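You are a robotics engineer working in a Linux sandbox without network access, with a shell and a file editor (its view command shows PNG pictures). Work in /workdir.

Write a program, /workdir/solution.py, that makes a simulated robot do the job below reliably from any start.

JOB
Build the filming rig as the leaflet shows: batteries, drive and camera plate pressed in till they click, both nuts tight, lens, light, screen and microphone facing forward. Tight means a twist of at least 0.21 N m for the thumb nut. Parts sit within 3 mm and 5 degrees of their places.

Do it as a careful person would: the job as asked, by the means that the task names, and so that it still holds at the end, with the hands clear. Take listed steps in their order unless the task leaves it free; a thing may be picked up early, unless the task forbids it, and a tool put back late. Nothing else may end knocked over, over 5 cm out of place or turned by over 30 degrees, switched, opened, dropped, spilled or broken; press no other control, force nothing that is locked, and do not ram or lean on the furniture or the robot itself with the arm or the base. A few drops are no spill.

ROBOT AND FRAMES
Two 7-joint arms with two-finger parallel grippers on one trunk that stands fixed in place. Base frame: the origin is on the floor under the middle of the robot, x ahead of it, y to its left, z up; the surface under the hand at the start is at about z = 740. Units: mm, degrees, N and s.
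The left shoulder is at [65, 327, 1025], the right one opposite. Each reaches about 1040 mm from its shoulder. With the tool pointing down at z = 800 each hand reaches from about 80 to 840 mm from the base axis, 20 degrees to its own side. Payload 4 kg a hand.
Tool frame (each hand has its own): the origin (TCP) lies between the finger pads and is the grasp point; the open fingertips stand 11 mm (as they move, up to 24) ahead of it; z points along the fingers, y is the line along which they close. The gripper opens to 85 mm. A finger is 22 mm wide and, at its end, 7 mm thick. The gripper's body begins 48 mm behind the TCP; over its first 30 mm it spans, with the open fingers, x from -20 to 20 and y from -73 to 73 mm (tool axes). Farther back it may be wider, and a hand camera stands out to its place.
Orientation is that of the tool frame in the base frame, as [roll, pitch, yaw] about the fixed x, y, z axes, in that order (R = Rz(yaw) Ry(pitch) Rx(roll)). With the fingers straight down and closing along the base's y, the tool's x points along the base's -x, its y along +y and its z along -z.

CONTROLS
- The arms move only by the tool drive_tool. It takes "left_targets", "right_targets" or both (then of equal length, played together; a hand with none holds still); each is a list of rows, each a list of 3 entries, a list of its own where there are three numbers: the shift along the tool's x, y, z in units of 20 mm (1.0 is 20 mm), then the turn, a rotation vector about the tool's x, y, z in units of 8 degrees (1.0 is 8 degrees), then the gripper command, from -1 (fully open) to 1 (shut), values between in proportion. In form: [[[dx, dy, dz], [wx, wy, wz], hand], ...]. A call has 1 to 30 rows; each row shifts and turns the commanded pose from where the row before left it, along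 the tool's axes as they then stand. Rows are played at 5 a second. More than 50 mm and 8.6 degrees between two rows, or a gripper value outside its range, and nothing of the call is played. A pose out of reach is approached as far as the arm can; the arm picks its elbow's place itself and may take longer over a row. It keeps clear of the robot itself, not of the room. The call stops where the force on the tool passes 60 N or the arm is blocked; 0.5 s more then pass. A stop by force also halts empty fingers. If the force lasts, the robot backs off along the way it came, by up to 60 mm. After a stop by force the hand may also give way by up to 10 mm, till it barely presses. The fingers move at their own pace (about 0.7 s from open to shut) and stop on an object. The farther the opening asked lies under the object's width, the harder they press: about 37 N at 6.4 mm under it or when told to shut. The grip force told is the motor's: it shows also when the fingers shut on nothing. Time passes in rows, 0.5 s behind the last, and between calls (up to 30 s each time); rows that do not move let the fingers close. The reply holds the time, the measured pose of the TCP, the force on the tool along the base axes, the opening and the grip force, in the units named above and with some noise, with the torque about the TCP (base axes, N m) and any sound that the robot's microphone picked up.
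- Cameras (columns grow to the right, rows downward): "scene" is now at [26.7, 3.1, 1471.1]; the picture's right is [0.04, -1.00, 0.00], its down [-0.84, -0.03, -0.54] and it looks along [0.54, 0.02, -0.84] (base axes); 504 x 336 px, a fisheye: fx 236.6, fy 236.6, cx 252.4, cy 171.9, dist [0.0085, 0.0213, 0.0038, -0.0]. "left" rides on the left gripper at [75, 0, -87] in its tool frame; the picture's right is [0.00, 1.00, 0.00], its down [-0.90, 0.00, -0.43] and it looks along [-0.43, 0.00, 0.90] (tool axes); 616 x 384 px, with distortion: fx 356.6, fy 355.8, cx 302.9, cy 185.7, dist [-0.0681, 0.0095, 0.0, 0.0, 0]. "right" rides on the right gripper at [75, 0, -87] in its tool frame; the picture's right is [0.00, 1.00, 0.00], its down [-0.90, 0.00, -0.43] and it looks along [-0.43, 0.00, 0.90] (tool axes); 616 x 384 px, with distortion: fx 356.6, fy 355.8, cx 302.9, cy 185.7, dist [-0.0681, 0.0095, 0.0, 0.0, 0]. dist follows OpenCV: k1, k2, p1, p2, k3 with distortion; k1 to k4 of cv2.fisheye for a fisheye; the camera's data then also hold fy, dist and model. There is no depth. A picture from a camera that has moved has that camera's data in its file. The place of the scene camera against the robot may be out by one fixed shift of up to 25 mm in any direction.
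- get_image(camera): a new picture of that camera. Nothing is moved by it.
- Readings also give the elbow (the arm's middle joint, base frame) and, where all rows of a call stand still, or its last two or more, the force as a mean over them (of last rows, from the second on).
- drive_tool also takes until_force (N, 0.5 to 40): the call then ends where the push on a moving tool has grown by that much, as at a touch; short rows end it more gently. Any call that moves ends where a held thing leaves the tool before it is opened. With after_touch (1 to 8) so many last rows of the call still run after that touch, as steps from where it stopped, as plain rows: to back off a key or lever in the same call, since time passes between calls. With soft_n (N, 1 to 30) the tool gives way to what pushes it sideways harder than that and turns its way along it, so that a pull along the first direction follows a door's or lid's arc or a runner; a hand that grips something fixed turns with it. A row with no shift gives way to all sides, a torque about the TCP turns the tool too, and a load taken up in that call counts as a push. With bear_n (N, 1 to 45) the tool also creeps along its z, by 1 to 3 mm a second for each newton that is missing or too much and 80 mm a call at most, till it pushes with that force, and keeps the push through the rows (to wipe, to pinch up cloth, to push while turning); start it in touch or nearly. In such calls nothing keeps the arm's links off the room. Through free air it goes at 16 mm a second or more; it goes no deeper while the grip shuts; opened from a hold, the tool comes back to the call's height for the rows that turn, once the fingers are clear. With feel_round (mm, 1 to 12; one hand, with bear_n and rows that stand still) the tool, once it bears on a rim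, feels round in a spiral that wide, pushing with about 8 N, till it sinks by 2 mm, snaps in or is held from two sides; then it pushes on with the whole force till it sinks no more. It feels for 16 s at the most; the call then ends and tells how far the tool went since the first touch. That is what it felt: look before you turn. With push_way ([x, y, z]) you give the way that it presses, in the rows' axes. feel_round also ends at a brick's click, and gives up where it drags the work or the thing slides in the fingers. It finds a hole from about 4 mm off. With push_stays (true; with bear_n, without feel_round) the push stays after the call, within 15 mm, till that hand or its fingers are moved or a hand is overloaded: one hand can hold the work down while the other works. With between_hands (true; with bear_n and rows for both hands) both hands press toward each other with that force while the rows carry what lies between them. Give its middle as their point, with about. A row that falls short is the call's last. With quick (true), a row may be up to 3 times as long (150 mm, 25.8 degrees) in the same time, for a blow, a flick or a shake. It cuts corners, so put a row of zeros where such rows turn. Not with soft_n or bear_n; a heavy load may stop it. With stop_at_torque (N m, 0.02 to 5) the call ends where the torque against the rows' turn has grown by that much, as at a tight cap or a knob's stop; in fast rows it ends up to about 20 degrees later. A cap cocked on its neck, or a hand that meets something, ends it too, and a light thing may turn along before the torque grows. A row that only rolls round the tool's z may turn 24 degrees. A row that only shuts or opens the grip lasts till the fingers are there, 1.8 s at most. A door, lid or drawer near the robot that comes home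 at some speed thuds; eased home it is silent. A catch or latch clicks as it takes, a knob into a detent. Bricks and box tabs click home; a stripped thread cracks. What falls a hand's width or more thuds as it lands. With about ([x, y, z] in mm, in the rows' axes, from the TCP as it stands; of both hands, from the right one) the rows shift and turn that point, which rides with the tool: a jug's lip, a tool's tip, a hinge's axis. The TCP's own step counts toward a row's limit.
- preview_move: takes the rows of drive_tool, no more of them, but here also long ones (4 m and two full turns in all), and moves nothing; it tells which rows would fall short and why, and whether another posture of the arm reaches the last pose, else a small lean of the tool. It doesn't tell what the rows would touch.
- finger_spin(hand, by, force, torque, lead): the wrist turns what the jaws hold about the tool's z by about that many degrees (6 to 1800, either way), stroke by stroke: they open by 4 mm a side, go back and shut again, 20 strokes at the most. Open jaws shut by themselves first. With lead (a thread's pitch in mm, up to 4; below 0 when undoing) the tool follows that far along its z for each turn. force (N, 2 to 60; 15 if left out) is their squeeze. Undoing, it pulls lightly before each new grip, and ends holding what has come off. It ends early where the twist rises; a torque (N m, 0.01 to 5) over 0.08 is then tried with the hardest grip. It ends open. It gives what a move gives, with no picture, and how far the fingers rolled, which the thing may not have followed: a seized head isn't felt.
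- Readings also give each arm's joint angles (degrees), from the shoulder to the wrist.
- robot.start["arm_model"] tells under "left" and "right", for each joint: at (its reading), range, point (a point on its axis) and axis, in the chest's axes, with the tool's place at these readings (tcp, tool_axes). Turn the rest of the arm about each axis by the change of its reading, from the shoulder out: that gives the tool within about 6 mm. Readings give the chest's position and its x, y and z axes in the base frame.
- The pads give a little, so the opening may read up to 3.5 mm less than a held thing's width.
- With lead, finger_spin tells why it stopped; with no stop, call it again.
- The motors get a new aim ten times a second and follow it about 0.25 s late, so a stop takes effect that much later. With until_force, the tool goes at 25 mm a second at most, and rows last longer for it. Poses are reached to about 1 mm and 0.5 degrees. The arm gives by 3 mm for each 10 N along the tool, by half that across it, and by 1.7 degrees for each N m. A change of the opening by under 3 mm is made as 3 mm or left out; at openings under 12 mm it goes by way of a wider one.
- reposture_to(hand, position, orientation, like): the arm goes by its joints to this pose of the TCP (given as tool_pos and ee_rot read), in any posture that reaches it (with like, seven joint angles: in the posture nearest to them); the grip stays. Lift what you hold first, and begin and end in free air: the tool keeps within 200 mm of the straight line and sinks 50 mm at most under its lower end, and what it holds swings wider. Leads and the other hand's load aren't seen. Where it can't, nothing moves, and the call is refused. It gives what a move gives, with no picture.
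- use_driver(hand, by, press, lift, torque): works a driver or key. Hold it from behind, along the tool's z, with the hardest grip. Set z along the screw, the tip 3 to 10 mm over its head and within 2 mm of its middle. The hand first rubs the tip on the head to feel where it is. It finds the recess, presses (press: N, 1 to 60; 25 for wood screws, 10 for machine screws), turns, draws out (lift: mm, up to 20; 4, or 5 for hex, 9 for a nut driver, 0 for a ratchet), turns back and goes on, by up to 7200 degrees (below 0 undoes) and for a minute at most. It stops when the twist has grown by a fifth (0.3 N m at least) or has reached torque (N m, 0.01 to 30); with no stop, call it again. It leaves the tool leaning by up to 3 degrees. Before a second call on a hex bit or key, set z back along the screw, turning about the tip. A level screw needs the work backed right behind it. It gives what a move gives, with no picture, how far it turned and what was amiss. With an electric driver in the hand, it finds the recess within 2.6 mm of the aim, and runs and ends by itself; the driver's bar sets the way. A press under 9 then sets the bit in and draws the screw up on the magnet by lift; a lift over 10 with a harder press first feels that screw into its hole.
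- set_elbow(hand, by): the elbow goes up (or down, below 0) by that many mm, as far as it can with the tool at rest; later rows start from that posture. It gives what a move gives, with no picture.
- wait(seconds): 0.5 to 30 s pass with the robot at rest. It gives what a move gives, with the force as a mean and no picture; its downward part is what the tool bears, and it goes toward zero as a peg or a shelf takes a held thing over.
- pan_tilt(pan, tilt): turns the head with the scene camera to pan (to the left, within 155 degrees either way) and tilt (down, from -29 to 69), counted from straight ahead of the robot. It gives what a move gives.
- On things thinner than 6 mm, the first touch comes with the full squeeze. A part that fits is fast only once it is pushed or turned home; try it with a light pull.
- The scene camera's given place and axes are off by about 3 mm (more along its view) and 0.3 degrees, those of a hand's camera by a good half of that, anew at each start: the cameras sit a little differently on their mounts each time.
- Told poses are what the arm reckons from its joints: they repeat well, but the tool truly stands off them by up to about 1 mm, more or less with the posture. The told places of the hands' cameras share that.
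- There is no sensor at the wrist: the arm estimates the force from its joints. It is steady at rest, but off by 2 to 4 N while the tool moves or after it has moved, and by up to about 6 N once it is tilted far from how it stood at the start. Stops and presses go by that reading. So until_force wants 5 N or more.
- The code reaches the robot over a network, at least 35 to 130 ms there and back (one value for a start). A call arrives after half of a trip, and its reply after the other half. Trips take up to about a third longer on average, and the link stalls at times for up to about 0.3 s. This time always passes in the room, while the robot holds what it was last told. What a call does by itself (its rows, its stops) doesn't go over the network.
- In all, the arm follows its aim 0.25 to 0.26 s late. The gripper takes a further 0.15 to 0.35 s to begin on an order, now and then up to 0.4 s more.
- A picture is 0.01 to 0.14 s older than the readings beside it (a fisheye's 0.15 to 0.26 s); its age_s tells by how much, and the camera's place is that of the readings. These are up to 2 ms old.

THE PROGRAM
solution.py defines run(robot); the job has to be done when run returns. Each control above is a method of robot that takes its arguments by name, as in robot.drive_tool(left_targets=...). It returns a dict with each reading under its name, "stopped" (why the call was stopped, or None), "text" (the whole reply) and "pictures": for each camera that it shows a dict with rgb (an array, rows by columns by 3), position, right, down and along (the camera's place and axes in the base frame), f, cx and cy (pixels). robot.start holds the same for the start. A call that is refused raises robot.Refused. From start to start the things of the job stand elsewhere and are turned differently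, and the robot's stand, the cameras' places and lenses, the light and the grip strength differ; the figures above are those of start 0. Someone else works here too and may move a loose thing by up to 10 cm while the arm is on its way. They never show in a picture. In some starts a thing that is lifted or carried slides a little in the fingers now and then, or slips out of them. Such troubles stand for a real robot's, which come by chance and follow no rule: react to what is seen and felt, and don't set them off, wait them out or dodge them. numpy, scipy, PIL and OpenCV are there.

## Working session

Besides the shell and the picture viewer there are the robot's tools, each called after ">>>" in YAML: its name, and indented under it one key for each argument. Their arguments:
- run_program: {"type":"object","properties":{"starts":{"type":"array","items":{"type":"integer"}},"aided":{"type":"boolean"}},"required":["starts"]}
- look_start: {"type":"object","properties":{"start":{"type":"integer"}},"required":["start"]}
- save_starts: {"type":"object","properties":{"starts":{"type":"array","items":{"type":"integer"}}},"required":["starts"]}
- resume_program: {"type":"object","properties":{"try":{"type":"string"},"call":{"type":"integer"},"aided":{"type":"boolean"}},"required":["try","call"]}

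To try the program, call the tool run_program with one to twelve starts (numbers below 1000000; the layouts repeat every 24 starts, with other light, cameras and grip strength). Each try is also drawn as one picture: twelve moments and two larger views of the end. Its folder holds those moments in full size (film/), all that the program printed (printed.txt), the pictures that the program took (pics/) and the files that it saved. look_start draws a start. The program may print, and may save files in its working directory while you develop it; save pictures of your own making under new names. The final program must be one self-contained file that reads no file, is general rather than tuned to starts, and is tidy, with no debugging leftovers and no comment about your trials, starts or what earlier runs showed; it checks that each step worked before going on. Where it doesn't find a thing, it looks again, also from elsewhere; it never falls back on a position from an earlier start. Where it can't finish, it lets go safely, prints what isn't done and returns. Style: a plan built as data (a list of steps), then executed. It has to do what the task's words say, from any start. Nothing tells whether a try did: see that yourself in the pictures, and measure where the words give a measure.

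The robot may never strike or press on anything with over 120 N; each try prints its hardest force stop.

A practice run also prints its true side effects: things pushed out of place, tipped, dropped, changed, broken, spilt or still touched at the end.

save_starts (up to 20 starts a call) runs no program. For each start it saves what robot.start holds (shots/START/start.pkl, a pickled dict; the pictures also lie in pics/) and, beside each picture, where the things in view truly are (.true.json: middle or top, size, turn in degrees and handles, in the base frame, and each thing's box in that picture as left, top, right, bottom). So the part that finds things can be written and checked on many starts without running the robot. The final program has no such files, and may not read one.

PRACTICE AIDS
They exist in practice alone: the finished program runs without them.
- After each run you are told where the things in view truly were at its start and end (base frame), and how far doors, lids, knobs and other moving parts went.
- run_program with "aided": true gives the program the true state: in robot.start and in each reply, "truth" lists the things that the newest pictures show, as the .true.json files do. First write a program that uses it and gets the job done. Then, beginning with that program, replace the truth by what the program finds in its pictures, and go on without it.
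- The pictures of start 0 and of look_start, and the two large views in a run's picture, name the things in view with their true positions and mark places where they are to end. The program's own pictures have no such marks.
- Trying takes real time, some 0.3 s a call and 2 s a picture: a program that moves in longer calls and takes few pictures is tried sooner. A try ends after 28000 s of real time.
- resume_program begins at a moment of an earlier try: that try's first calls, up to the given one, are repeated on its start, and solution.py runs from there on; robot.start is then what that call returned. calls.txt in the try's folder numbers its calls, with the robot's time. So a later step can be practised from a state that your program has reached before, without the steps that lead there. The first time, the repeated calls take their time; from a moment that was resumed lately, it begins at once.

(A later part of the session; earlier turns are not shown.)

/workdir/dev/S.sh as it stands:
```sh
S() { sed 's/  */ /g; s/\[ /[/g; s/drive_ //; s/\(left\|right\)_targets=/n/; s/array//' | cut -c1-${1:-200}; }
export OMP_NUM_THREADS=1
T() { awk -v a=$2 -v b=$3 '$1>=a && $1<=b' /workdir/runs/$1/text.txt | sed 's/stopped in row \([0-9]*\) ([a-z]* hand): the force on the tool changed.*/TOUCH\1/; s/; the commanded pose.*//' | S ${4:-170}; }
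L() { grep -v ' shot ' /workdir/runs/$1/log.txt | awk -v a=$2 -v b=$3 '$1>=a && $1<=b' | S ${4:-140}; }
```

>>> run_program:
  starts: [74,76,77,80,81,83,84,86,87,88,89,91]
  aided: true

```text
start 74: the program ran to its end; ended at 308 s after 154 calls; force stops 0; side effects: none; picture: runs/018_start74/film.png
truly, at the start (base frame, mm): rig base middle [585.0, -140.0, 814.0], turned -90.0 degrees; wooden grip middle [631.0, 180.0, 798.0], turned 155.0 degrees; wooden grip middle [694.0, -467.0, 798.0], turned -77.0 degrees; video camera middle [509.0, 270.0, 784.0], turned -8.0 degrees; top bar middle [563.0, -586.0, 758.0], turned -16.0 degrees; video light middle [759.0, -358.0, 784.0], turned -159.0 degrees; warm filter middle [685.0, 250.0, 779.0], turned 0.0 degrees; sound receiver middle [678.0, 46.0, 776.0], turned 8.0 degrees; microphone cradle middle [530.0, -317.0, 770.0], turned -19.0 degrees; microphone middle [514.0, -435.0, 761.0], turned -53.0 degrees; rig battery middle [710.0, -12.0, 761.0], turned -7.0 degrees; thumb nut middle [448.0, 145.0, 753.0], turned -87.0 degrees; rig battery middle [760.0, -162.0, 761.0], turned 21.0 degrees; thumb nut middle [476.0, -266.0, 755.0], turned 168.0 degrees; video drive middle [735.0, -230.0, 778.0], turned 0.0 degrees; camera plate middle [608.0, 103.0, 758.0], turned -19.0 degrees
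truly, at the end (base frame, mm): rig base middle [586.0, -139.0, 814.0], turned -90.0 degrees; wooden grip middle [631.0, 180.0, 798.0], turned 155.0 degrees; wooden grip middle [694.0, -467.0, 798.0], turned -77.0 degrees; video camera middle [509.0, 270.0, 784.0], turned -8.0 degrees; top bar middle [563.0, -586.0, 758.0], turned -16.0 degrees; video light middle [759.0, -358.0, 784.0], turned -159.0 degrees; warm filter middle [685.0, 250.0, 779.0], turned 0.0 degrees; sound receiver middle [678.0, 46.0, 776.0], turned 8.0 degrees; microphone cradle middle [530.0, -317.0, 770.0], turned -19.0 degrees; microphone middle [514.0, -434.0, 761.0], turned -53.0 degrees; rig battery middle [631.0, -44.0, 777.0], turned 90.0 degrees; thumb nut middle [448.0, 145.0, 753.0], turned -87.0 degrees; rig battery middle [631.0, -124.0, 778.0], turned -89.0 degrees; thumb nut middle [476.0, -266.0, 755.0], turned 168.0 degrees; video drive middle [735.0, -230.0, 778.0], turned 0.0 degrees; camera plate middle [608.0, 103.0, 758.0], turned -19.0 degrees
CRASH ValueError('matmul: Input operand 0 does not have enough dimensions (has 0, gufunc core with signatu

start 76: the program ran to its end; ended at 1672 s after 1040 calls; force stops 0; side effects: rig nut0 is still touched; picture: runs/018_start76/film.png
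truly, at the start (base frame, mm): rig base middle [535.0, -90.0, 814.0], turned -90.0 degrees; wooden grip middle [735.0, 210.0, 798.0], turned -94.0 degrees; wooden grip middle [718.0, -319.0, 798.0], turned 85.0 degrees; video camera middle [498.0, 250.0, 784.0], turned 6.0 degrees; top bar middle [508.0, -518.0, 762.0], turned -167.0 degrees; video light middle [706.0, -385.0, 784.0], turned -43.0 degrees; warm filter middle [635.0, 300.0, 779.0], turned 0.0 degrees; sound receiver middle [726.0, 73.0, 776.0], turned 84.0 degrees; microphone cradle middle [674.0, -246.0, 770.0], turned 136.0 degrees; microphone middle [458.0, -332.0, 761.0], turned 145.0 degrees; rig battery middle [671.0, 67.0, 761.0], turned -108.0 degrees; thumb nut middle [397.0, -47.0, 752.0], turned -39.0 degrees; rig battery middle [730.0, -132.0, 761.0], turned 163.0 degrees; thumb nut middle [422.0, -208.0, 755.0], turned 52.0 degrees; video drive middle [685.0, -180.0, 778.0], turned 0.0 degrees; camera plate middle [540.0, 145.0, 758.0], turned -131.0 degrees
truly, at the end (base frame, mm): rig base middle [535.0, -90.0, 814.0], turned -90.0 degrees; wooden grip middle [516.0, 20.0, 814.0], turned 106.0 degrees; wooden grip middle [515.0, -199.0, 814.0], turned -166.0 degrees; video camera middle [498.0, -90.0, 814.0], turned -90.0 degrees; top bar middle [516.0, -89.0, 874.0], turned 90.0 degrees; video light middle [706.0, -385.0, 784.0], turned -43.0 degrees; warm filter middle [635.0, 300.0, 779.0], turned 0.0 degrees; sound receiver middle [726.0, 73.0, 776.0], turned 84.0 degrees; microphone cradle middle [674.0, -246.0, 770.0], turned 136.0 degrees; microphone middle [458.0, -333.0, 761.0], turned 145.0 degrees; rig battery middle [582.0, 5.0, 777.0], turned 90.0 degrees; thumb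 nut middle [381.0, -520.0, 1205.0], turned -138.0 degrees; rig battery middle [581.0, -75.0, 777.0], turned 90.0 degrees; thumb nut middle [422.0, -208.0, 755.0], turned 52.0 degrees; video drive middle [585.0, -175.0, 794.0], turned -90.0 degrees
tighten the left thumb nut: there is no way to set the thumb nut down
tighten the left thumb nut: there is no way to set the thumb nut down
tighten the left thumb nut: there is no way to set the thumb nut down
tighten the left thumb nut: there is no way to set the thumb nut down
tighten the left thumb nut: there is no way to set the thumb nut down
tighten the left thumb nut: there is no way to set the thumb nut down
tighten the left thumb nut: there is no way to set the thumb nut down
tighten the left thumb nut: there is no way to set the thumb nut down
tighten the left thumb nut: there is no way to set the thumb nut down
tighten the left thumb nut: there is no way to set the thumb nut down
tighten the left thumb nut: there is no way to set the thumb nut down
tighten the left thumb nut: there is no way to set the thumb nut down
tighten the left thumb nut: there is no way to set the thumb nut down
tighten the left thumb nut: there is no way to set the thumb nut down
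tighten the left thumb nut: there is no way to set the thumb nut down
tighten the left thumb nut: there is no way to set the thumb nut down
Not done: tighten the left thumb nut; tighten the right thumb nut; stand the light in its shoe; stand the receiver in its shoe; stand the cradle in its shoe; slide the filter into the light; lay the microphone in its cradle
While standing clear: there is no way to set the thumb nut down
While standing clear: there is no way to set the thumb nut down

start 77: the program ran to its end; ended at 1533 s after 677 calls; force stops 0; side effects: none; picture: runs/018_start77/film.png
truly, at the start (base frame, mm): rig base middle [522.0, -39.0, 814.0], turned -97.0 degrees; wooden grip middle [767.0, 135.0, 798.0], turned -103.0 degrees; wooden grip middle [784.0, -263.0, 798.0], turned 100.0 degrees; video camera middle [578.0, 279.0, 784.0], turned 84.0 degrees; top bar middle [661.0, -540.0, 757.0], turned 6.0 degrees; video light middle [737.0, -410.0, 784.0], turned 23.0 degrees; warm filter middle [685.0, 300.0, 779.0], turned 0.0 degrees; sound receiver middle [700.0, 121.0, 776.0], turned 120.0 degrees; microphone cradle middle [568.0, -459.0, 770.0], turned 163.0 degrees; microphone middle [477.0, -270.0, 761.0], turned 43.0 degrees; rig battery middle [779.0, -36.0, 761.0], turned 34.0 degrees; thumb nut middle [497.0, 301.0, 755.0], turned 140.0 degrees; rig battery middle [764.0, -118.0, 761.0], turned 78.0 degrees; thumb nut middle [641.0, -319.0, 755.0], turned 165.0 degrees; video drive middle [735.0, -180.0, 778.0], turned 0.0 degrees; camera plate middle [476.0, 166.0, 758.0], turned -19.0 degrees
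truly, at the end (base frame, mm): rig base middle [522.0, -39.0, 814.0], turned -97.0 degrees; wooden grip middle [517.0, 73.0, 814.0], turned 146.0 degrees; wooden grip middle [489.0, -145.0, 814.0], turned -117.0 degrees; video camera middle [485.0, -34.0, 814.0], turned -97.0 degrees; top bar middle [503.0, -36.0, 874.0], turned 83.0 degrees; video light middle [510.0, 24.0, 908.0], turned -98.0 degrees; warm filter middle [503.0, 25.0, 929.0], turned -98.0 degrees; sound receiver middle [503.0, -35.0, 900.0], turned -97.0 degrees; microphone cradle middle [496.0, -95.0, 894.0], turned -97.0 degrees; microphone middle [497.0, -94.0, 912.0], turned -97.0 degrees; rig battery middle [570.0, -30.0, 777.0], turned 83.0 degrees; thumb nut middle [516.0, 73.0, 879.0], turned -178.0 degrees; rig battery middle [580.0, 50.0, 777.0], turned 83.0 degrees; thumb nut middle [489.0, -145.0, 879.0], turned -101.0 degrees

start 80: the program ran to its end; ended at 1411 s after 689 calls; force stops 0; side effects: none; picture: runs/018_start80/film.png
truly, at the start (base frame, mm): rig base middle [535.0, -37.0, 814.0], turned -91.0 degrees; wooden grip middle [644.0, 293.0, 798.0], turned -55.0 degrees; wooden grip middle [623.0, -405.0, 798.0], turned 179.0 degrees; video camera middle [495.0, 399.0, 784.0], turned -163.0 degrees; top bar middle [608.0, -452.0, 766.0], turned -176.0 degrees; video light middle [664.0, -257.0, 784.0], turned 117.0 degrees; warm filter middle [639.0, 352.0, 779.0], turned -1.0 degrees; sound receiver middle [708.0, -83.0, 776.0], turned -54.0 degrees; microphone cradle middle [574.0, -280.0, 770.0], turned -58.0 degrees; microphone middle [542.0, -337.0, 766.0], turned -91.0 degrees; rig battery middle [578.0, 177.0, 761.0], turned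 -57.0 degrees; thumb nut middle [410.0, 260.0, 755.0], turned -117.0 degrees; rig battery middle [650.0, -186.0, 761.0], turned 173.0 degrees; thumb nut middle [395.0, -185.0, 752.0], turned -12.0 degrees; video drive middle [684.0, -128.0, 778.0], turned -1.0 degrees; camera plate middle [507.0, 146.0, 758.0], turned -2.0 degrees
truly, at the end (base frame, mm): rig base middle [535.0, -36.0, 814.0], turned -91.0 degrees; wooden grip middle [517.0, 74.0, 814.0], turned 5.0 degrees; wooden grip middle [513.0, -146.0, 814.0], turned 134.0 degrees; video camera middle [498.0, -36.0, 814.0], turned -90.0 degrees; top bar middle [514.0, -36.0, 874.0], turned -91.0 degrees; video light middle [515.0, 24.0, 908.0], turned -91.0 degrees; warm filter middle [508.0, 24.0, 929.0], turned -91.0 degrees; sound receiver middle [514.0, -36.0, 900.0], turned -91.0 degrees; microphone cradle middle [514.0, -95.0, 894.0], turned 89.0 degrees; microphone middle [514.0, -96.0, 912.0], turned -91.0 degrees; rig battery middle [583.0, 58.0, 777.0], turned 89.0 degrees; thumb nut middle [517.0, 74.0, 879.0], turned -45.0 degrees; rig battery middle [581.0, -22.0, 777.0], turned 89.0 degrees; thumb nut middle [514.0, -146.0, 879.0], turned 31.0 degrees

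start 81: the program ran to its end; ended at 1923 s after 931 calls; force stops 0; side effects: none; picture: runs/018_start81/film.png
truly, at the start (base frame, mm): rig base middle [541.0, -98.0, 814.0], turned 79.0 degrees; wooden grip middle [783.0, 118.0, 798.0], turned -72.0 degrees; wooden grip middle [791.0, -306.0, 798.0], turned 16.0 degrees; video camera middle [531.0, 336.0, 784.0], turned 53.0 degrees; top bar middle [571.0, -455.0, 766.0], turned 10.0 degrees; video light middle [694.0, -299.0, 784.0], turned -114.0 degrees; warm filter middle [685.0, 300.0, 779.0], turned 0.0 degrees; sound receiver middle [732.0, -59.0, 776.0], turned -18.0 degrees; microphone cradle middle [563.0, -344.0, 770.0], turned 93.0 degrees; microphone middle [596.0, -390.0, 766.0], turned -90.0 degrees; rig battery middle [729.0, 132.0, 761.0], turned 95.0 degrees; thumb nut middle [445.0, 164.0, 752.0], turned -56.0 degrees; rig battery middle [642.0, 244.0, 761.0], turned -64.0 degrees; thumb nut middle [465.0, -332.0, 755.0], turned -107.0 degrees; video drive middle [735.0, -180.0, 778.0], turned 0.0 degrees; camera plate middle [608.0, 122.0, 758.0], turned -84.0 degrees
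truly, at the end (base frame, mm): rig base middle [542.0, -98.0, 814.0], turned 78.0 degrees; wooden grip middle [583.0, 6.0, 814.0], turned -173.0 degrees; wooden grip middle [539.0, -211.0, 814.0], turned 139.0 degrees; video camera middle [580.0, -106.0, 814.0], turned 78.0 degrees; top bar middle [562.0, -103.0, 874.0], turned 78.0 degrees; video light middle [551.0, -162.0, 908.0], turned 78.0 degrees; warm filter middle [557.0, -163.0, 929.0], turned -102.0 degrees; sound receiver middle [562.0, -103.0, 900.0], turned 78.0 degrees; microphone cradle middle [574.0, -44.0, 894.0], turned -102.0 degrees; microphone middle [575.0, -43.0, 912.0], turned 78.0 degrees; rig battery middle [494.0, -104.0, 777.0], turned 78.0 degrees; thumb nut middle [583.0, 5.0, 879.0], turned 82.0 degrees; rig battery middle [478.0, -182.0, 777.0], turned 78.0 degrees; thumb nut middle [539.0, -210.0, 879.0], turned -4.0 degrees; video drive middle [510.0, -5.0, 794.0], turned 78.0 degrees
press in the drive: stopped in row 5 (right hand): the held thing left the tool; the commanded pose is now the measured one
tighten the left thumb nut: stopped in row 7 (right hand): the held thing left the tool; the commanded pose is now the measured one
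stand the light in its shoe: stopped in row 5 (right hand): the held thing left the tool; the commanded pose is now the measured one

start 83: the program ran to its end; ended at 2285 s after 1194 calls; force stops 0; side effects: none; picture: runs/018_start83/film.png
truly, at the start (base frame, mm): rig base middle [502.0, -158.0, 814.0], turned 87.0 degrees; wooden grip middle [590.0, 145.0, 798.0], turned 71.0 degrees; wooden grip middle [677.0, -512.0, 798.0], turned -26.0 degrees; video camera middle [452.0, 228.0, 784.0], turned -94.0 degrees; top bar middle [448.0, -558.0, 765.0], turned -139.0 degrees; video light middle [646.0, -382.0, 784.0], turned -138.0 degrees; warm filter middle [588.0, 245.0, 779.0], turned -1.0 degrees; sound receiver middle [541.0, 199.0, 776.0], turned 15.0 degrees; microphone cradle middle [358.0, -280.0, 770.0], turned -151.0 degrees; microphone middle [487.0, -410.0, 761.0], turned 106.0 degrees; rig battery middle [675.0, 39.0, 761.0], turned -105.0 degrees; thumb nut middle [366.0, 30.0, 755.0], turned -127.0 degrees; rig battery middle [653.0, -38.0, 761.0], turned -50.0 degrees; thumb nut middle [358.0, -134.0, 755.0], turned 89.0 degrees; video drive middle [631.0, -236.0, 778.0], turned -1.0 degrees; camera plate middle [489.0, 103.0, 758.0], turned 137.0 degrees
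truly, at the end (base frame, mm): rig base middle [502.0, -158.0, 814.0], turned 87.0 degrees; wooden grip middle [529.0, -49.0, 814.0], turned 113.0 degrees; wooden grip middle [517.0, -269.0, 814.0], turned 162.0 degrees; video camera middle [541.0, -161.0, 814.0], turned 87.0 degrees; top bar middle [523.0, -160.0, 874.0], turned -93.0 degrees; video light middle [521.0, -219.0, 908.0], turned 87.0 degrees; warm filter middle [583.0, 246.0, 779.0], turned 179.0 degrees; sound receiver middle [523.0, -159.0, 900.0], turned 87.0 degrees; microphone cradle middle [527.0, -99.0, 894.0], turned -93.0 degrees; microphone middle [487.0, -410.0, 761.0], turned 106.0 degrees; rig battery middle [456.0, -171.0, 777.0], turned -93.0 degrees; thumb nut middle [528.0, -49.0, 879.0], turned -71.0 degrees; rig battery middle [451.0, -250.0, 777.0], turned -93.0 degrees; thumb nut middle [517.0, -269.0, 879.0], turned 160.0 degrees; video drive middle [457.0, -71.0, 794.0], turned -93.0 degrees
slide the filter into the light: stopped (right hand): the held thing left the tool; the commanded pose is now the measured one
slide the filter into the light: the right arm finds no way
slide the filter into the light: stopped in row 6 (right hand): the held thing left the tool; the commanded pose is now the measured one
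slide the filter into the light: the filter is not where it was
slide the filter into the light: the filter is not where it was
slide the filter into the light: the filter is not where it was
slide the filter into the light: the filter is not where it was
slide the filter into the light: the filter is not where it was
slide the filter into the light: the filter is not where it was
slide the filter into the light: the filter is not where it was
Not done: slide the filter into the light; lay the microphone in its cradle

start 84: the program ran to its end; ended at 1744 s after 842 calls; force stops 0; side effects: none; picture: runs/018_start84/film.png
truly, at the start (base frame, mm): rig base middle [551.0, -64.0, 814.0], turned -92.0 degrees; wooden grip middle [719.0, 243.0, 798.0], turned -36.0 degrees; wooden grip middle [675.0, -395.0, 798.0], turned 85.0 degrees; video camera middle [462.0, 350.0, 784.0], turned -143.0 degrees; top bar middle [557.0, -537.0, 755.0], turned -179.0 degrees; video light middle [716.0, -304.0, 784.0], turned -124.0 degrees; warm filter middle [635.0, 306.0, 779.0], turned 1.0 degrees; sound receiver middle [588.0, 152.0, 776.0], turned -66.0 degrees; microphone cradle middle [412.0, -206.0, 770.0], turned -20.0 degrees; microphone middle [513.0, -383.0, 761.0], turned -171.0 degrees; rig battery middle [719.0, 29.0, 761.0], turned -38.0 degrees; thumb nut middle [423.0, -124.0, 755.0], turned 10.0 degrees; rig battery middle [726.0, 115.0, 761.0], turned 27.0 degrees; thumb nut middle [449.0, -369.0, 755.0], turned 92.0 degrees; video drive middle [690.0, -173.0, 778.0], turned 1.0 degrees; camera plate middle [414.0, 138.0, 758.0], turned 113.0 degrees
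truly, at the end (base frame, mm): rig base middle [551.0, -64.0, 814.0], turned -92.0 degrees; wooden grip middle [536.0, 48.0, 814.0], turned 26.0 degrees; wooden grip middle [527.0, -173.0, 814.0], turned -124.0 degrees; video camera middle [514.0, -62.0, 814.0], turned -92.0 degrees; top bar middle [532.0, -62.0, 874.0], turned -93.0 degrees; video light middle [534.0, -3.0, 908.0], turned -93.0 degrees; warm filter middle [526.0, -2.0, 929.0], turned -93.0 degrees; sound receiver middle [532.0, -63.0, 900.0], turned -93.0 degrees; microphone cradle middle [529.0, -122.0, 894.0], turned 87.0 degrees; microphone middle [528.0, -122.0, 912.0], turned -93.0 degrees; rig battery middle [598.0, -51.0, 777.0], turned -92.0 degrees; thumb nut middle [536.0, 47.0, 879.0], turned 40.0 degrees; rig battery middle [601.0, 29.0, 777.0], turned 87.0 degrees; thumb nut middle [527.0, -173.0, 879.0], turned 178.0 degrees; video drive middle [598.0, -151.0, 794.0], turned -92.0 degrees
press in the camera plate: the camera plate has not clicked
press in the camera plate: the camera plate has not clicked
lay the microphone in its cradle: stopped in row 2 (right hand): the held thing left the tool; the commanded pose is now the measured one

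start 86: the program ran to its end; ended at 1466 s after 694 calls; force stops 0; side effects: none; picture: runs/018_start86/film.png
truly, at the start (base frame, mm): rig base middle [585.0, -90.0, 814.0], turned -90.0 degrees; wooden grip middle [756.0, 154.0, 798.0], turned -24.0 degrees; wooden grip middle [744.0, -263.0, 798.0], turned -33.0 degrees; video camera middle [558.0, 299.0, 784.0], turned 92.0 degrees; top bar middle [625.0, -475.0, 766.0], turned 0.0 degrees; video light middle [778.0, -416.0, 784.0], turned 28.0 degrees; warm filter middle [685.0, 300.0, 779.0], turned 0.0 degrees; sound receiver middle [633.0, 108.0, 776.0], turned -25.0 degrees; microphone cradle middle [472.0, -233.0, 770.0], turned 156.0 degrees; microphone middle [572.0, -343.0, 761.0], turned -89.0 degrees; rig battery middle [697.0, 235.0, 761.0], turned -96.0 degrees; thumb nut middle [528.0, 115.0, 755.0], turned 38.0 degrees; rig battery middle [770.0, -77.0, 761.0], turned 46.0 degrees; thumb nut middle [445.0, -351.0, 752.0], turned 179.0 degrees; video drive middle [735.0, -180.0, 778.0], turned 0.0 degrees; camera plate middle [460.0, 206.0, 758.0], turned 37.0 degrees
truly, at the end (base frame, mm): rig base middle [586.0, -90.0, 814.0], turned -90.0 degrees; wooden grip middle [566.0, 20.0, 814.0], turned -54.0 degrees; wooden grip middle [566.0, -200.0, 814.0], turned 117.0 degrees; video camera middle [548.0, -91.0, 814.0], turned -90.0 degrees; top bar middle [566.0, -89.0, 874.0], turned 90.0 degrees; video light middle [566.0, -30.0, 908.0], turned -90.0 degrees; warm filter middle [559.0, -29.0, 929.0], turned 90.0 degrees; sound receiver middle [567.0, -90.0, 900.0], turned -90.0 degrees; microphone cradle middle [566.0, -149.0, 894.0], turned -90.0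 degrees; microphone middle [566.0, -149.0, 912.0], turned -91.0 degrees; rig battery middle [632.0, 5.0, 777.0], turned 90.0 degrees; thumb nut middle [566.0, 20.0, 879.0], turned 137.0 degrees; thumb nut middle [566.0, -200.0, 879.0], turned -3.0 degrees; video drive middle [636.0, -175.0, 794.0], turned -90.0 degrees

start 87: the program ran to its end; ended at 1707 s after 799 calls; force stops 0; side effects: none; picture: runs/018_start87/film.png
truly, at the start (base frame, mm): rig base middle [554.0, -73.0, 814.0], turned 92.0 degrees; wooden grip middle [752.0, 159.0, 798.0], turned 95.0 degrees; wooden grip middle [792.0, -317.0, 798.0], turned -164.0 degrees; video camera middle [528.0, 216.0, 784.0], turned 11.0 degrees; top bar middle [635.0, -483.0, 766.0], turned 1.0 degrees; video light middle [716.0, -359.0, 784.0], turned -64.0 degrees; warm filter middle [688.0, 292.0, 779.0], turned 1.0 degrees; sound receiver middle [790.0, 107.0, 776.0], turned 24.0 degrees; microphone cradle middle [472.0, -410.0, 770.0], turned 45.0 degrees; microphone middle [605.0, -398.0, 766.0], turned -89.0 degrees; rig battery middle [767.0, 250.0, 761.0], turned 48.0 degrees; thumb nut middle [487.0, 306.0, 755.0], turned 121.0 degrees; rig battery middle [672.0, -2.0, 761.0], turned 60.0 degrees; thumb nut middle [465.0, -339.0, 755.0], turned 59.0 degrees; video drive middle [743.0, -187.0, 778.0], turned 1.0 degrees; camera plate middle [461.0, 113.0, 758.0], turned 112.0 degrees
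truly, at the end (base frame, mm): rig base middle [554.0, -73.0, 814.0], turned 92.0 degrees; wooden grip middle [577.0, -182.0, 814.0], turned 93.0 degrees; wooden grip middle [571.0, 37.0, 814.0], turned -151.0 degrees; video camera middle [592.0, -71.0, 814.0], turned 91.0 degrees; top bar middle [573.0, -72.0, 874.0], turned 91.0 degrees; video light middle [575.0, -132.0, 908.0], turned 92.0 degrees; warm filter middle [583.0, -133.0, 929.0], turned -88.0 degrees; sound receiver middle [573.0, -73.0, 900.0], turned 91.0 degrees; microphone cradle middle [572.0, -12.0, 894.0], turned 91.0 degrees; microphone middle [572.0, -12.0, 912.0], turned 91.0 degrees; rig battery middle [508.0, -89.0, 777.0], turned 92.0 degrees; thumb nut middle [571.0, 38.0, 879.0], turned -165.0 degrees; rig battery middle [510.0, -169.0, 777.0], turned -88.0 degrees; thumb nut middle [577.0, -182.0, 879.0], turned -150.0 degrees; video drive middle [501.0, 11.0, 794.0], turned 92.0 degrees
slide the left grip on: stopped in row 8 (right hand): the held thing left the tool; the commanded pose is now the measured one
slide the right grip on: the right arm finds no way

start 88: the program ran to its end; ended at 1486 s after 678 calls; force stops 0; side effects: none; picture: runs/018_start88/film.png
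truly, at the start (base frame, mm): rig base middle [535.0, -90.0, 814.0], turned -90.0 degrees; wooden grip middle [649.0, 180.0, 798.0], turned 140.0 degrees; wooden grip middle [742.0, -437.0, 798.0], turned -118.0 degrees; video camera middle [485.0, 258.0, 784.0], turned 36.0 degrees; top bar middle [602.0, -536.0, 758.0], turned -58.0 degrees; video light middle [635.0, -280.0, 784.0], turned 75.0 degrees; warm filter middle [635.0, 300.0, 779.0], turned 0.0 degrees; sound receiver middle [595.0, 157.0, 776.0], turned -179.0 degrees; microphone cradle middle [448.0, -465.0, 770.0], turned 120.0 degrees; microphone middle [545.0, -390.0, 766.0], turned -90.0 degrees; rig battery middle [723.0, -130.0, 761.0], turned -20.0 degrees; thumb nut middle [406.0, -28.0, 755.0], turned -104.0 degrees; rig battery middle [708.0, 61.0, 761.0], turned 62.0 degrees; thumb nut middle [398.0, -376.0, 752.0], turned 30.0 degrees; video drive middle [685.0, -180.0, 778.0], turned 0.0 degrees; camera plate middle [530.0, 101.0, 758.0], turned -179.0 degrees
truly, at the end (base frame, mm): rig base middle [535.0, -90.0, 814.0], turned -90.0 degrees; wooden grip middle [516.0, 20.0, 814.0], turned -164.0 degrees; wooden grip middle [515.0, -200.0, 814.0], turned -43.0 degrees; video camera middle [498.0, -90.0, 814.0], turned -90.0 degrees; top bar middle [515.0, -89.0, 874.0], turned 90.0 degrees; video light middle [515.0, -29.0, 908.0], turned -90.0 degrees; warm filter middle [507.0, -29.0, 929.0], turned -90.0 degrees; sound receiver middle [515.0, -89.0, 900.0], turned -90.0 degrees; microphone cradle middle [515.0, -149.0, 894.0], turned -91.0 degrees; microphone middle [515.0, -149.0, 912.0], turned -91.0 degrees; rig battery middle [581.0, -75.0, 777.0], turned 90.0 degrees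; thumb nut middle [515.0, 20.0, 879.0], turned -75.0 degrees; thumb nut middle [515.0, -200.0, 879.0], turned 90.0 degrees

start 89: the program ran to its end; ended at 1452 s after 657 calls; force stops 0; side effects: none; picture: runs/018_start89/film.png
truly, at the start (base frame, mm): rig base middle [435.0, -40.0, 814.0], turned -90.0 degrees; wooden grip middle [584.0, 303.0, 798.0], turned -35.0 degrees; wooden grip middle [554.0, -335.0, 798.0], turned 62.0 degrees; video camera middle [430.0, 349.0, 784.0], turned 79.0 degrees; top bar middle [475.0, -425.0, 766.0], turned 0.0 degrees; video light middle [617.0, -284.0, 784.0], turned -88.0 degrees; warm filter middle [535.0, 350.0, 779.0], turned 0.0 degrees; sound receiver middle [591.0, 50.0, 776.0], turned -130.0 degrees; microphone cradle middle [313.0, -59.0, 770.0], turned 76.0 degrees; microphone middle [381.0, -339.0, 761.0], turned -125.0 degrees; rig battery middle [593.0, 155.0, 761.0], turned -27.0 degrees; thumb nut middle [306.0, 155.0, 755.0], turned -114.0 degrees; rig battery middle [599.0, -50.0, 761.0], turned -145.0 degrees; thumb nut middle [330.0, -139.0, 755.0], turned 73.0 degrees; video drive middle [585.0, -130.0, 778.0], turned 0.0 degrees; camera plate middle [461.0, 223.0, 758.0], turned 146.0 degrees
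truly, at the end (base frame, mm): rig base middle [435.0, -40.0, 814.0], turned -90.0 degrees; wooden grip middle [415.0, 71.0, 814.0], turned 0.0 degrees; wooden grip middle [414.0, -149.0, 814.0], turned -163.0 degrees; video camera middle [397.0, -40.0, 814.0], turned -90.0 degrees; top bar middle [414.0, -39.0, 874.0], turned 90.0 degrees; video light middle [414.0, 21.0, 908.0], turned -90.0 degrees; warm filter middle [407.0, 21.0, 929.0], turned -90.0 degrees; sound receiver middle [414.0, -39.0, 900.0], turned -90.0 degrees; microphone cradle middle [414.0, -99.0, 894.0], turned -90.0 degrees; microphone middle [415.0, -99.0, 912.0], turned -90.0 degrees; rig battery middle [481.0, 55.0, 777.0], turned 90.0 degrees; thumb nut middle [415.0, 70.0, 879.0], turned -60.0 degrees; rig battery middle [481.0, -25.0, 777.0], turned -90.0 degrees; thumb nut middle [414.0, -150.0, 879.0], turned 48.0 degrees; video drive middle [484.0, -125.0, 794.0], turned 90.0 degrees

start 91: the program ran to its end; ended at 1488 s after 740 calls; force stops 0; side effects: none; picture: runs/018_start91/film.png
truly, at the start (base frame, mm): rig base middle [586.0, -80.0, 814.0], turned -90.0 degrees; wooden grip middle [773.0, 225.0, 798.0], turned 84.0 degrees; wooden grip middle [729.0, -335.0, 798.0], turned -44.0 degrees; video camera middle [574.0, 273.0, 784.0], turned -111.0 degrees; top bar middle [629.0, -512.0, 761.0], turned -139.0 degrees; video light middle [725.0, -252.0, 784.0], turned 133.0 degrees; warm filter middle [684.0, 311.0, 779.0], turned 0.0 degrees; sound receiver middle [687.0, 176.0, 776.0], turned 178.0 degrees; microphone cradle middle [462.0, -230.0, 770.0], turned 176.0 degrees; microphone middle [597.0, -380.0, 766.0], turned -90.0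 degrees; rig battery middle [711.0, -29.0, 761.0], turned 14.0 degrees; thumb nut middle [484.0, 166.0, 755.0], turned -59.0 degrees; rig battery middle [706.0, -97.0, 761.0], turned 162.0 degrees; thumb nut middle [445.0, 18.0, 752.0], turned -163.0 degrees; video drive middle [736.0, -169.0, 778.0], turned 0.0 degrees; camera plate middle [568.0, 110.0, 758.0], turned 118.0 degrees
truly, at the end (base frame, mm): rig base middle [586.0, -80.0, 814.0], turned -90.0 degrees; wooden grip middle [566.0, 30.0, 814.0], turned -40.0 degrees; wooden grip middle [567.0, -190.0, 814.0], turned 137.0 degrees; video camera middle [549.0, -80.0, 814.0], turned -89.0 degrees; top bar middle [567.0, -80.0, 874.0], turned -90.0 degrees; video light middle [566.0, -20.0, 908.0], turned -90.0 degrees; warm filter middle [683.0, 311.0, 779.0], turned 0.0 degrees; sound receiver middle [566.0, -79.0, 900.0], turned -90.0 degrees; microphone cradle middle [567.0, -140.0, 894.0], turned 90.0 degrees; microphone middle [598.0, -380.0, 766.0], turned -90.0 degrees; thumb nut middle [566.0, 30.0, 879.0], turned 44.0 degrees; thumb nut middle [567.0, -190.0, 879.0], turned -61.0 degrees; video drive middle [636.0, -165.0, 794.0], turned -90.0 degrees
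slide the filter into the light: stopped (left hand): the held thing left the tool; the commanded pose is now the measured one
slide the filter into the light: the left arm finds no way
slide the filter into the light: the left arm finds no way
slide the filter into the light: the left arm finds no way
slide the filter into the light: the left arm finds no way
slide the filter into the light: the left arm finds no way
slide the filter into the light: the left arm finds no way
slide the filter into the light: the left arm finds no way
slide the filter into the light: the left arm finds no way
slide the filter into the light: the left arm finds no way
slide the filter into the light: the left arm finds no way
slide the filter into the light: the left arm finds no way
slide the filter into the light: the left arm finds no way
slide the filter into the light: the left arm finds no way
slide the filter into the light: the left arm finds no way
slide the filter into the light: the left arm finds no way
Not done: slide the filter into the light; lay the microphone in its cradle
```

```bash
cd /workdir; . dev/S.sh; tail -32 runs/018_start74/log.txt | S 150; T 018_start74 140 160
```

```text
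137 286s shot 36 insert>check_approach>look>look
137 286s rig 0.61 [584.6 -139.5 748.2] -89.97 err [-0.4 0.5 0.5] yaw 0.0 tilt 0.0/0
137 286s held battery 0.67 0.68 [-0.1 0. 0.2] [0. 0.3 0. ] err [-1.5 0.8 -0.8] yaw 0.0 tilt 0.4/1
139 290s lower True 0.0 [-0.6 -0.2 5. ]
146 299s shot 37 click_in>inspect>look>look
149 302s shot 38 click_in>inspect>look_over>look>look
149 302s rig 0.56 [585.3 -138.9 748.2] -89.81 err [-0.7 0.1 0.5] yaw 0.2 tilt 0.0/0
153 308s Traceback (most recent call last):
 File "solution.py", line 2015, in run
 try: real_run(SPY)
 ~~~~~~~~^^^^^
 File "solution.py", line 1938, in run
 builder.carry_out(remaining[0])
 ~~~~~~~~~~~~~~~~~^^^^^^^^^^^^^^
 File "solution.py", line 2009, in w
 SPY.b=s;SPY.tag=step.title;log('STEP',step.title);_co(s,step)
 ~~~^^^^^^^^
 File "solution.py", line 1649, in carry_out
 step.finish(self, step, part)
 ~~~~~~~~~~~^^^^^^^^^^^^^^^^^^
 File "solution.py", line 1849, in click_in
 if self.inspect(step, part) < 2.5 and arm.clicked:
 ~~~~~~~~~~~~^^^^^^^^^^^^
 File "solution.py", line 1761, in inspect
 for guess in (self.seat(step), part.kind.nearest(part.pose, self.seat(step))))
 ~~~~~~~~~~~~~~~~~^^^^^^^^^^^^^^^^^^^^^^^^^^^^
 File "solution.py", line 380, in nearest
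 poses = pose @ self.equivalents
 ~~~~~^~~~~~~~~~~~~~~~~~
ValueError: matmul: Input operand 0 does not have enough dimensions (has 0, gufunc core with signature (n?,k),(k,m?)->(n?,m?) requires 1)

153 308s END 995 cpu 136
140 292.1 click_in>bear_down r n4 bear_n=22.0 [633.6 -133.2 814.1] [-179.7 -1.2 -0.4] F [-9.4 -14.8 28.2] w 34.3 [19 51 0 69 0 57 -19] heard: snap 6
141 295.0 click_in>let_go>set_opening r n2 [634.2 -135.7 816. ] [-179.8 -1.2 -0.4] F [0.8 0.9 -1.9] w 43.5 [18 51 0 69 0 58 -18] 6
142 296.2 click_in>inspect r n3 [630.5 -124.1 858.1] [179.8 -1.2 0.2] F [1.1 0.9 -3.3] w 43.5 [20 48 0 66 0 63 -19] 1
143 297.1 click_in>inspect r n1 [634.3 -135.7 875.7] [-179.6 -1.2 -0.3] F [1.7 1.1 -1.8] w 43.5 [18 47 0 65 0 65 -18] 1
144 298.1 click_in>inspect>set_opening r n2 [634.6 -136. 875.6] [-179.7 -1.2 -0.3] F [1.5 1.1 -1.3] w 43.5 [18 47 0 65 0 65 -18] 1
145 298.9 click_in>inspect>look>look r n1 [634.6 -136. 875.7] [-179.7 -1.2 -0.3] F [1.4 1. -1.3] w 43.5 [18 47 0 65 0 65 -18] 1
147 300.9 click_in>inspect>look_over>fly_over r n6 [634.1 -205.9 958.4] [-179.5 -1.3 -0.3] F [0.4 0.7 -2. ] w 43.5 [12 40 0 63 0 74 -12] 1
148 301.8 click_in>inspect>look_over>look>look r n1 [634.2 -205.4 957.9] [-179.7 -1.2 -0.3] F [0.7 1.8 -1.2] w 43.5 [12 40 0 63 0 74 -12] 0
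150 302.8 stand_clear>recover r n1 [634.2 -205.4 957.9] [-179.7 -1.2 -0.3] F [0.7 1.7 -1.1] w 43.5 [12 40 0 63 0 74 -12] 1
151 306.3 stand_clear>park>swing_to r repost [379.8 -520. 1199.9] [179.9 0.2 -89.8] F [1.5 0.5 -1.8] w 43.5 [-28 9 2 68 0 102 -58] 2
152 307.1 stand_clear>recover l n1 [380.1 519.9 1200. ] [-180. 0.1 89.8] F [0.9 0.8 0.5] w 85.2 [-29 9 1 68 0 102 -58] 1
153 307.9 stand_clear>recover r n1 [380.1 -519.9 1199.8] [179.9 0.2 -89.7] F [1.5 0.8 -1.6] w 43.5 [-28 9 2 68 0 102 -58] 0
```

```bash
cd /workdir; . dev/S.sh; n=$(grep 'STEP tighten the left' runs/018_start76/log.txt | cut -d' ' -f1); L 018_start76 $n $((n+75)) | head -50; T 018_start76 $n $((n+45)) 150
```

```text
355 634s rig 0.51 [534.7 -90.8 748.1] -89.87 err [-0.3 -0.8 0.4] yaw 0.1 tilt 0.0/0
355 634s fit let_rest>inspect top bar 0.67 [-1.2 0.5 0.4] [1. -0.2 -0.1] err [-1. -0.7 1.1] yaw 0.0 tilt 1.0/0
355 634s fit let_rest>inspect top bar 0.67 [0.3 0.3 0.1] [0.9 -0.2 -0. ] err [-1. -0.7 1.1] yaw 0.0 tilt 1.0/0
355 634s STEP tighten the left thumb nut
355 634s plan thumb nut 1 13.9 right (29, 0.0, 0, 0, 12, 45) 0.4s
355 634s plan thumb nut 1 29.0 right (29, 0.0, 0, 24, 27, 45) 0.1s
366 648s judge thumb nut 0.39 [396.4 -47.6 754.9] 20 err [-0.6 -0.6 2.9] yaw 0.0 tilt 20.2/23
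376 669s rig 0.46 [535.6 -91.1 748.1] -89.9 err [0.6 -1.1 0.4] yaw 0.1 tilt 0.0/0
376 669s held thumb nut 0.71 0.71 [-0.1 0.1 0. ] [-0. -0.1 -0. ] err [-0.5 0. 2.2] yaw 0.0 tilt 0.2/3
379 672s rig 0.46 [535.7 -91.1 748.1] -89.98 err [0.7 -1.1 0.4] yaw 0.0 tilt 0.0/0
379 672s held thumb nut 0.71 0.71 [-0. -0. 0.1] [-0.1 -0. 0. ] err [-0.7 0.2 2.4] yaw 0.0 tilt 0.1/3
383 678s lower True 7.5 [-0.2 0.9 2.4]
390 692s SLID thumb nut 0.24 0.53 [8.6 -0.1 -9.9] [-0. -29.1 -0. ] err [-0.7 -0.3 2.2] yaw 0.0 tilt 29.1/21
390 692s PRINT tighten the left thumb nut: there is no way to set the thumb nut down
356 635.5 take>set_opening r n2 [514.6 -159. 960.1] [-180. -3.1 0.1] F [-1.3 1.1 1.3] w 45.2 [21 26 0 89 0 62 -21] 1
357 637.5 take>look_over>fly_over>swing_to r repost [342.3 5.5 957.8] [179.7 -0.1 40.5] F [0.7 1.2 0.1] w 45.2 [49 22 0 95 0 62 -9] 1
358 638.3 take>look_over>look>look r n1 [343.6 5.3 957.9] [180. 0.1 40.5] F [1.1 0.7 0.4] w 45.2 [49 22 0 95 0 62 -9] 1
360 640.0 take>look_over>fly_over>swing_to r repost [434.9 -101.1 958.2] [-179.9 0.1 40.5] F [-1.9 1.4 1. ] w 45.2 [31 22 0 95 0 62 9] 1
361 640.8 take>look_over>look>look r n1 [434.7 -100.7 958.1] [180. 0.2 40.5] F [-2. 1.4 1.1] w 45.2 [31 22 0 95 0 62 9] 0
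363 646.0 take>fly_over>swing_to r repost [389. -48.2 984.8] [-179.4 -23.7 -0.2] F [-0.4 -1.4 0.6] w 45.2 [34 12 -23 110 33 48 -77] 3
364 647.6 take>come_down r n5 [388.7 -48. 832.8] [-179.4 -23.7 -0.2] F [-1.8 -0.1 2. ] w 45.2 [46 29 -9 123 63 26 -111] 1
365 648.3 take>look>look r n1 [388.7 -47.9 832.4] [-179.4 -23.7 -0.2] F [-2.2 -0.2 2.1] w 45.2 [46 29 -9 123 63 26 -111] 1
367 649.5 take>set_opening r n2 [388.8 -47.8 832.5] [-179.4 -23.7 -0.2] F [-2.1 -0.3 2.1] w 45.2 [46 29 -9 123 63 26 -111] 1
368 652.9 take r n14 until_force=8.0 [390.6 -47.2 771.3] [179.5 -20.2 -0.2] F [-1.3 -0.1 3.3] w 45.2 [49 37 -3 122 68 19 -117] 2
369 654.5 take>set_opening r n2 [390.5 -47.3 771.6] [179.5 -20.2 -0.2] F [-1.4 -0.2 3.5] w 28.8 [49 37 -3 122 68 19 -117] 1
370 655.2 take>look r n1 [390.5 -47.3 771.6] [179.5 -20.2 -0.2] F [-1.4 -0.3 3.6] w 28.8 [49 37 -3 122 68 19 -117] 1
372 657.0 take r n5 until_force=20 [390.3 -47.2 792. ] [179.5 -20.2 -0.2] F [-1. -0.7 0.4] w 28.8 [46 35 -7 121 63 23 -111] 2
373 658.9 insert>fly_over>climb r n7 [390.1 -47.1 977.8] [179.5 -20.2 -0.3] F [-2.1 1.3 2.2] w 28.8 [30 15 -26 108 30 51 -73] 2
374 668.3 insert>fly_over>swing_to r repost [513.9 19.5 957.9] [179.8 -0.1 134.9] F [-2.2 0.9 -0.1] w 28.8 [35 39 -3 65 1 74 96] 9
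375 669.0 insert>check_approach>look>look r n1 [513.8 19.5 958. ] [179.8 -0.1 134.9] F [-2.2 0.9 -0.1] w 28.8 [35 39 -3 65 1 74 96] 1
377 670.9 insert>come_down r n3 [514.6 19.1 926.8] [179.9 -0.1 134.9] F [-0.7 0.6 1.9] w 28.8 [35 41 -3 68 2 70 96] 2
378 671.7 insert>check_approach>look>look r n1 [514.6 18.8 926.3] [-180. -0.1 134.9] F [-0.7 0.4 1.4] w 28.8 [35 41 -3 68 2 70 96] 1
380 673.2 insert>settle r n1 [515. 19. 913.7] [-180. -0.1 134.9] F [-1.1 0.8 2. ] w 28.8 [35 42 -3 69 2 68 96] 1
381 674.9 insert>lower r n5 until_force=7.0 [515.4 19.3 908. ] [-180. -0.1 134.9] F [-1.8 1.6 1.5] w 28.8 [36 42 -1 69 1 67 96] TOUCH5
382 676.3 insert>lower>bear_down r n4 bear_n=18 [515.1 19.6 907.6] [179.7 0. 134.9] F [-5.1 -2.1 17.8] w 28.8 [36 42 -2 70 1 67 96] 4
383 677.7 insert>lower r n3 until_force=7.0 [514.8 20.4 899.4] [180. -0.1 134.9] F [-1.3 1.3 3.7] w 28.0 [36 42 -2 70 1 66 96] TOUCH3
384 684.3 screw_down>start_thread r n30 stop_at_torque=0.5 [515.9 17.8 897.4] [179.9 -0.1 -91.2] F [0.4 0.7 -0.3] w 27.6 Tz -0.19 [61 50 51 72 -38 75 
385 685.5 screw_down>start_thread r n3 stop_at_torque=0.5 [515.7 18.2 897.3] [-179.9 -0.1 -114.7] F [-0.8 2.3 0.7] w 27.6 Tz 0.16 [63 51 56 72 -41 76 
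386 686.8 screw_down>start_thread r n4 [515.6 17.7 903.5] [-179.9 0. -114.6] F [-0.9 1. 0.1] w 27.6 Tz 0.0 [63 51 56 72 -41 77 -124] 1
387 688.3 screw_down>start_thread>set_down>fly_over>climb r n3 [516.4 17.1 959.1] [-179.9 -0.1 -114.6] F [-2.1 0.1 1.7] w 27.6 Tz -0.15 [63 48 58 66 -
388 691.7 screw_down>start_thread>set_down>fly_over>swing_to r repost [503.8 146. 957.6] [-179.9 -0.1 -30.2] F [-0.9 0.2 0.5] w 27.6 Tz -0.03 [47 53 0
389 692.5 screw_down>start_thread>set_down>look>look r n1 [503.9 145.7 957.8] [-179.9 -0.1 -30.2] F [-0.8 0.3 0.6] w 27.6 Tz -0.04 [47 52 0 39 0 87 -7
391 694.2 recover r n1 [503.9 145.7 957.8] [-179.9 -0.1 -30.2] F [-0.8 0.3 0.7] w 27.6 [47 52 0 39 0 87 -76] 1
392 698.3 survey>use>park>swing_to r repost [379.4 -520. 1200.4] [179.8 0. -90. ] F [0.7 1.7 0. ] w 27.6 [-28 8 3 68 0 102 -58] 4
393 699.1 survey>look>look l n1 [379.8 520.3 1200.1] [-179.9 0.1 90.2] F [0.6 -1.2 0.1] w 44.8 [-26 8 5 68 -1 102 -58] 1
395 699.9 survey>look>look r n1 [379.9 -519.8 1200.1] [179.8 0. -89.9] F [0.8 1.7 -0.1] w 27.6 [-28 9 3 68 0 102 -58] 1
397 704.9 survey>swing_to l repost [410.9 407.2 1095.3] [179.9 -24.9 -0.2] F [1.6 -2.6 1.1] w 44.8 [-19 -10 0 111 -10 55 24] 3
398 705.6 survey>look>look l n1 [411. 407.5 1095.3] [179.9 -24.9 -0.2] F [1.5 -2.5 1. ] w 44.8 [-19 -10 0 111 -10 55 24] 1
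400 709.1 survey>swing_to l repost [410.8 228.1 1094.6] [-179.9 -25. -0.3] F [-1.3 0.1 2.7] w 44.8 [24 -8 0 110 12 55 -29] 2
```

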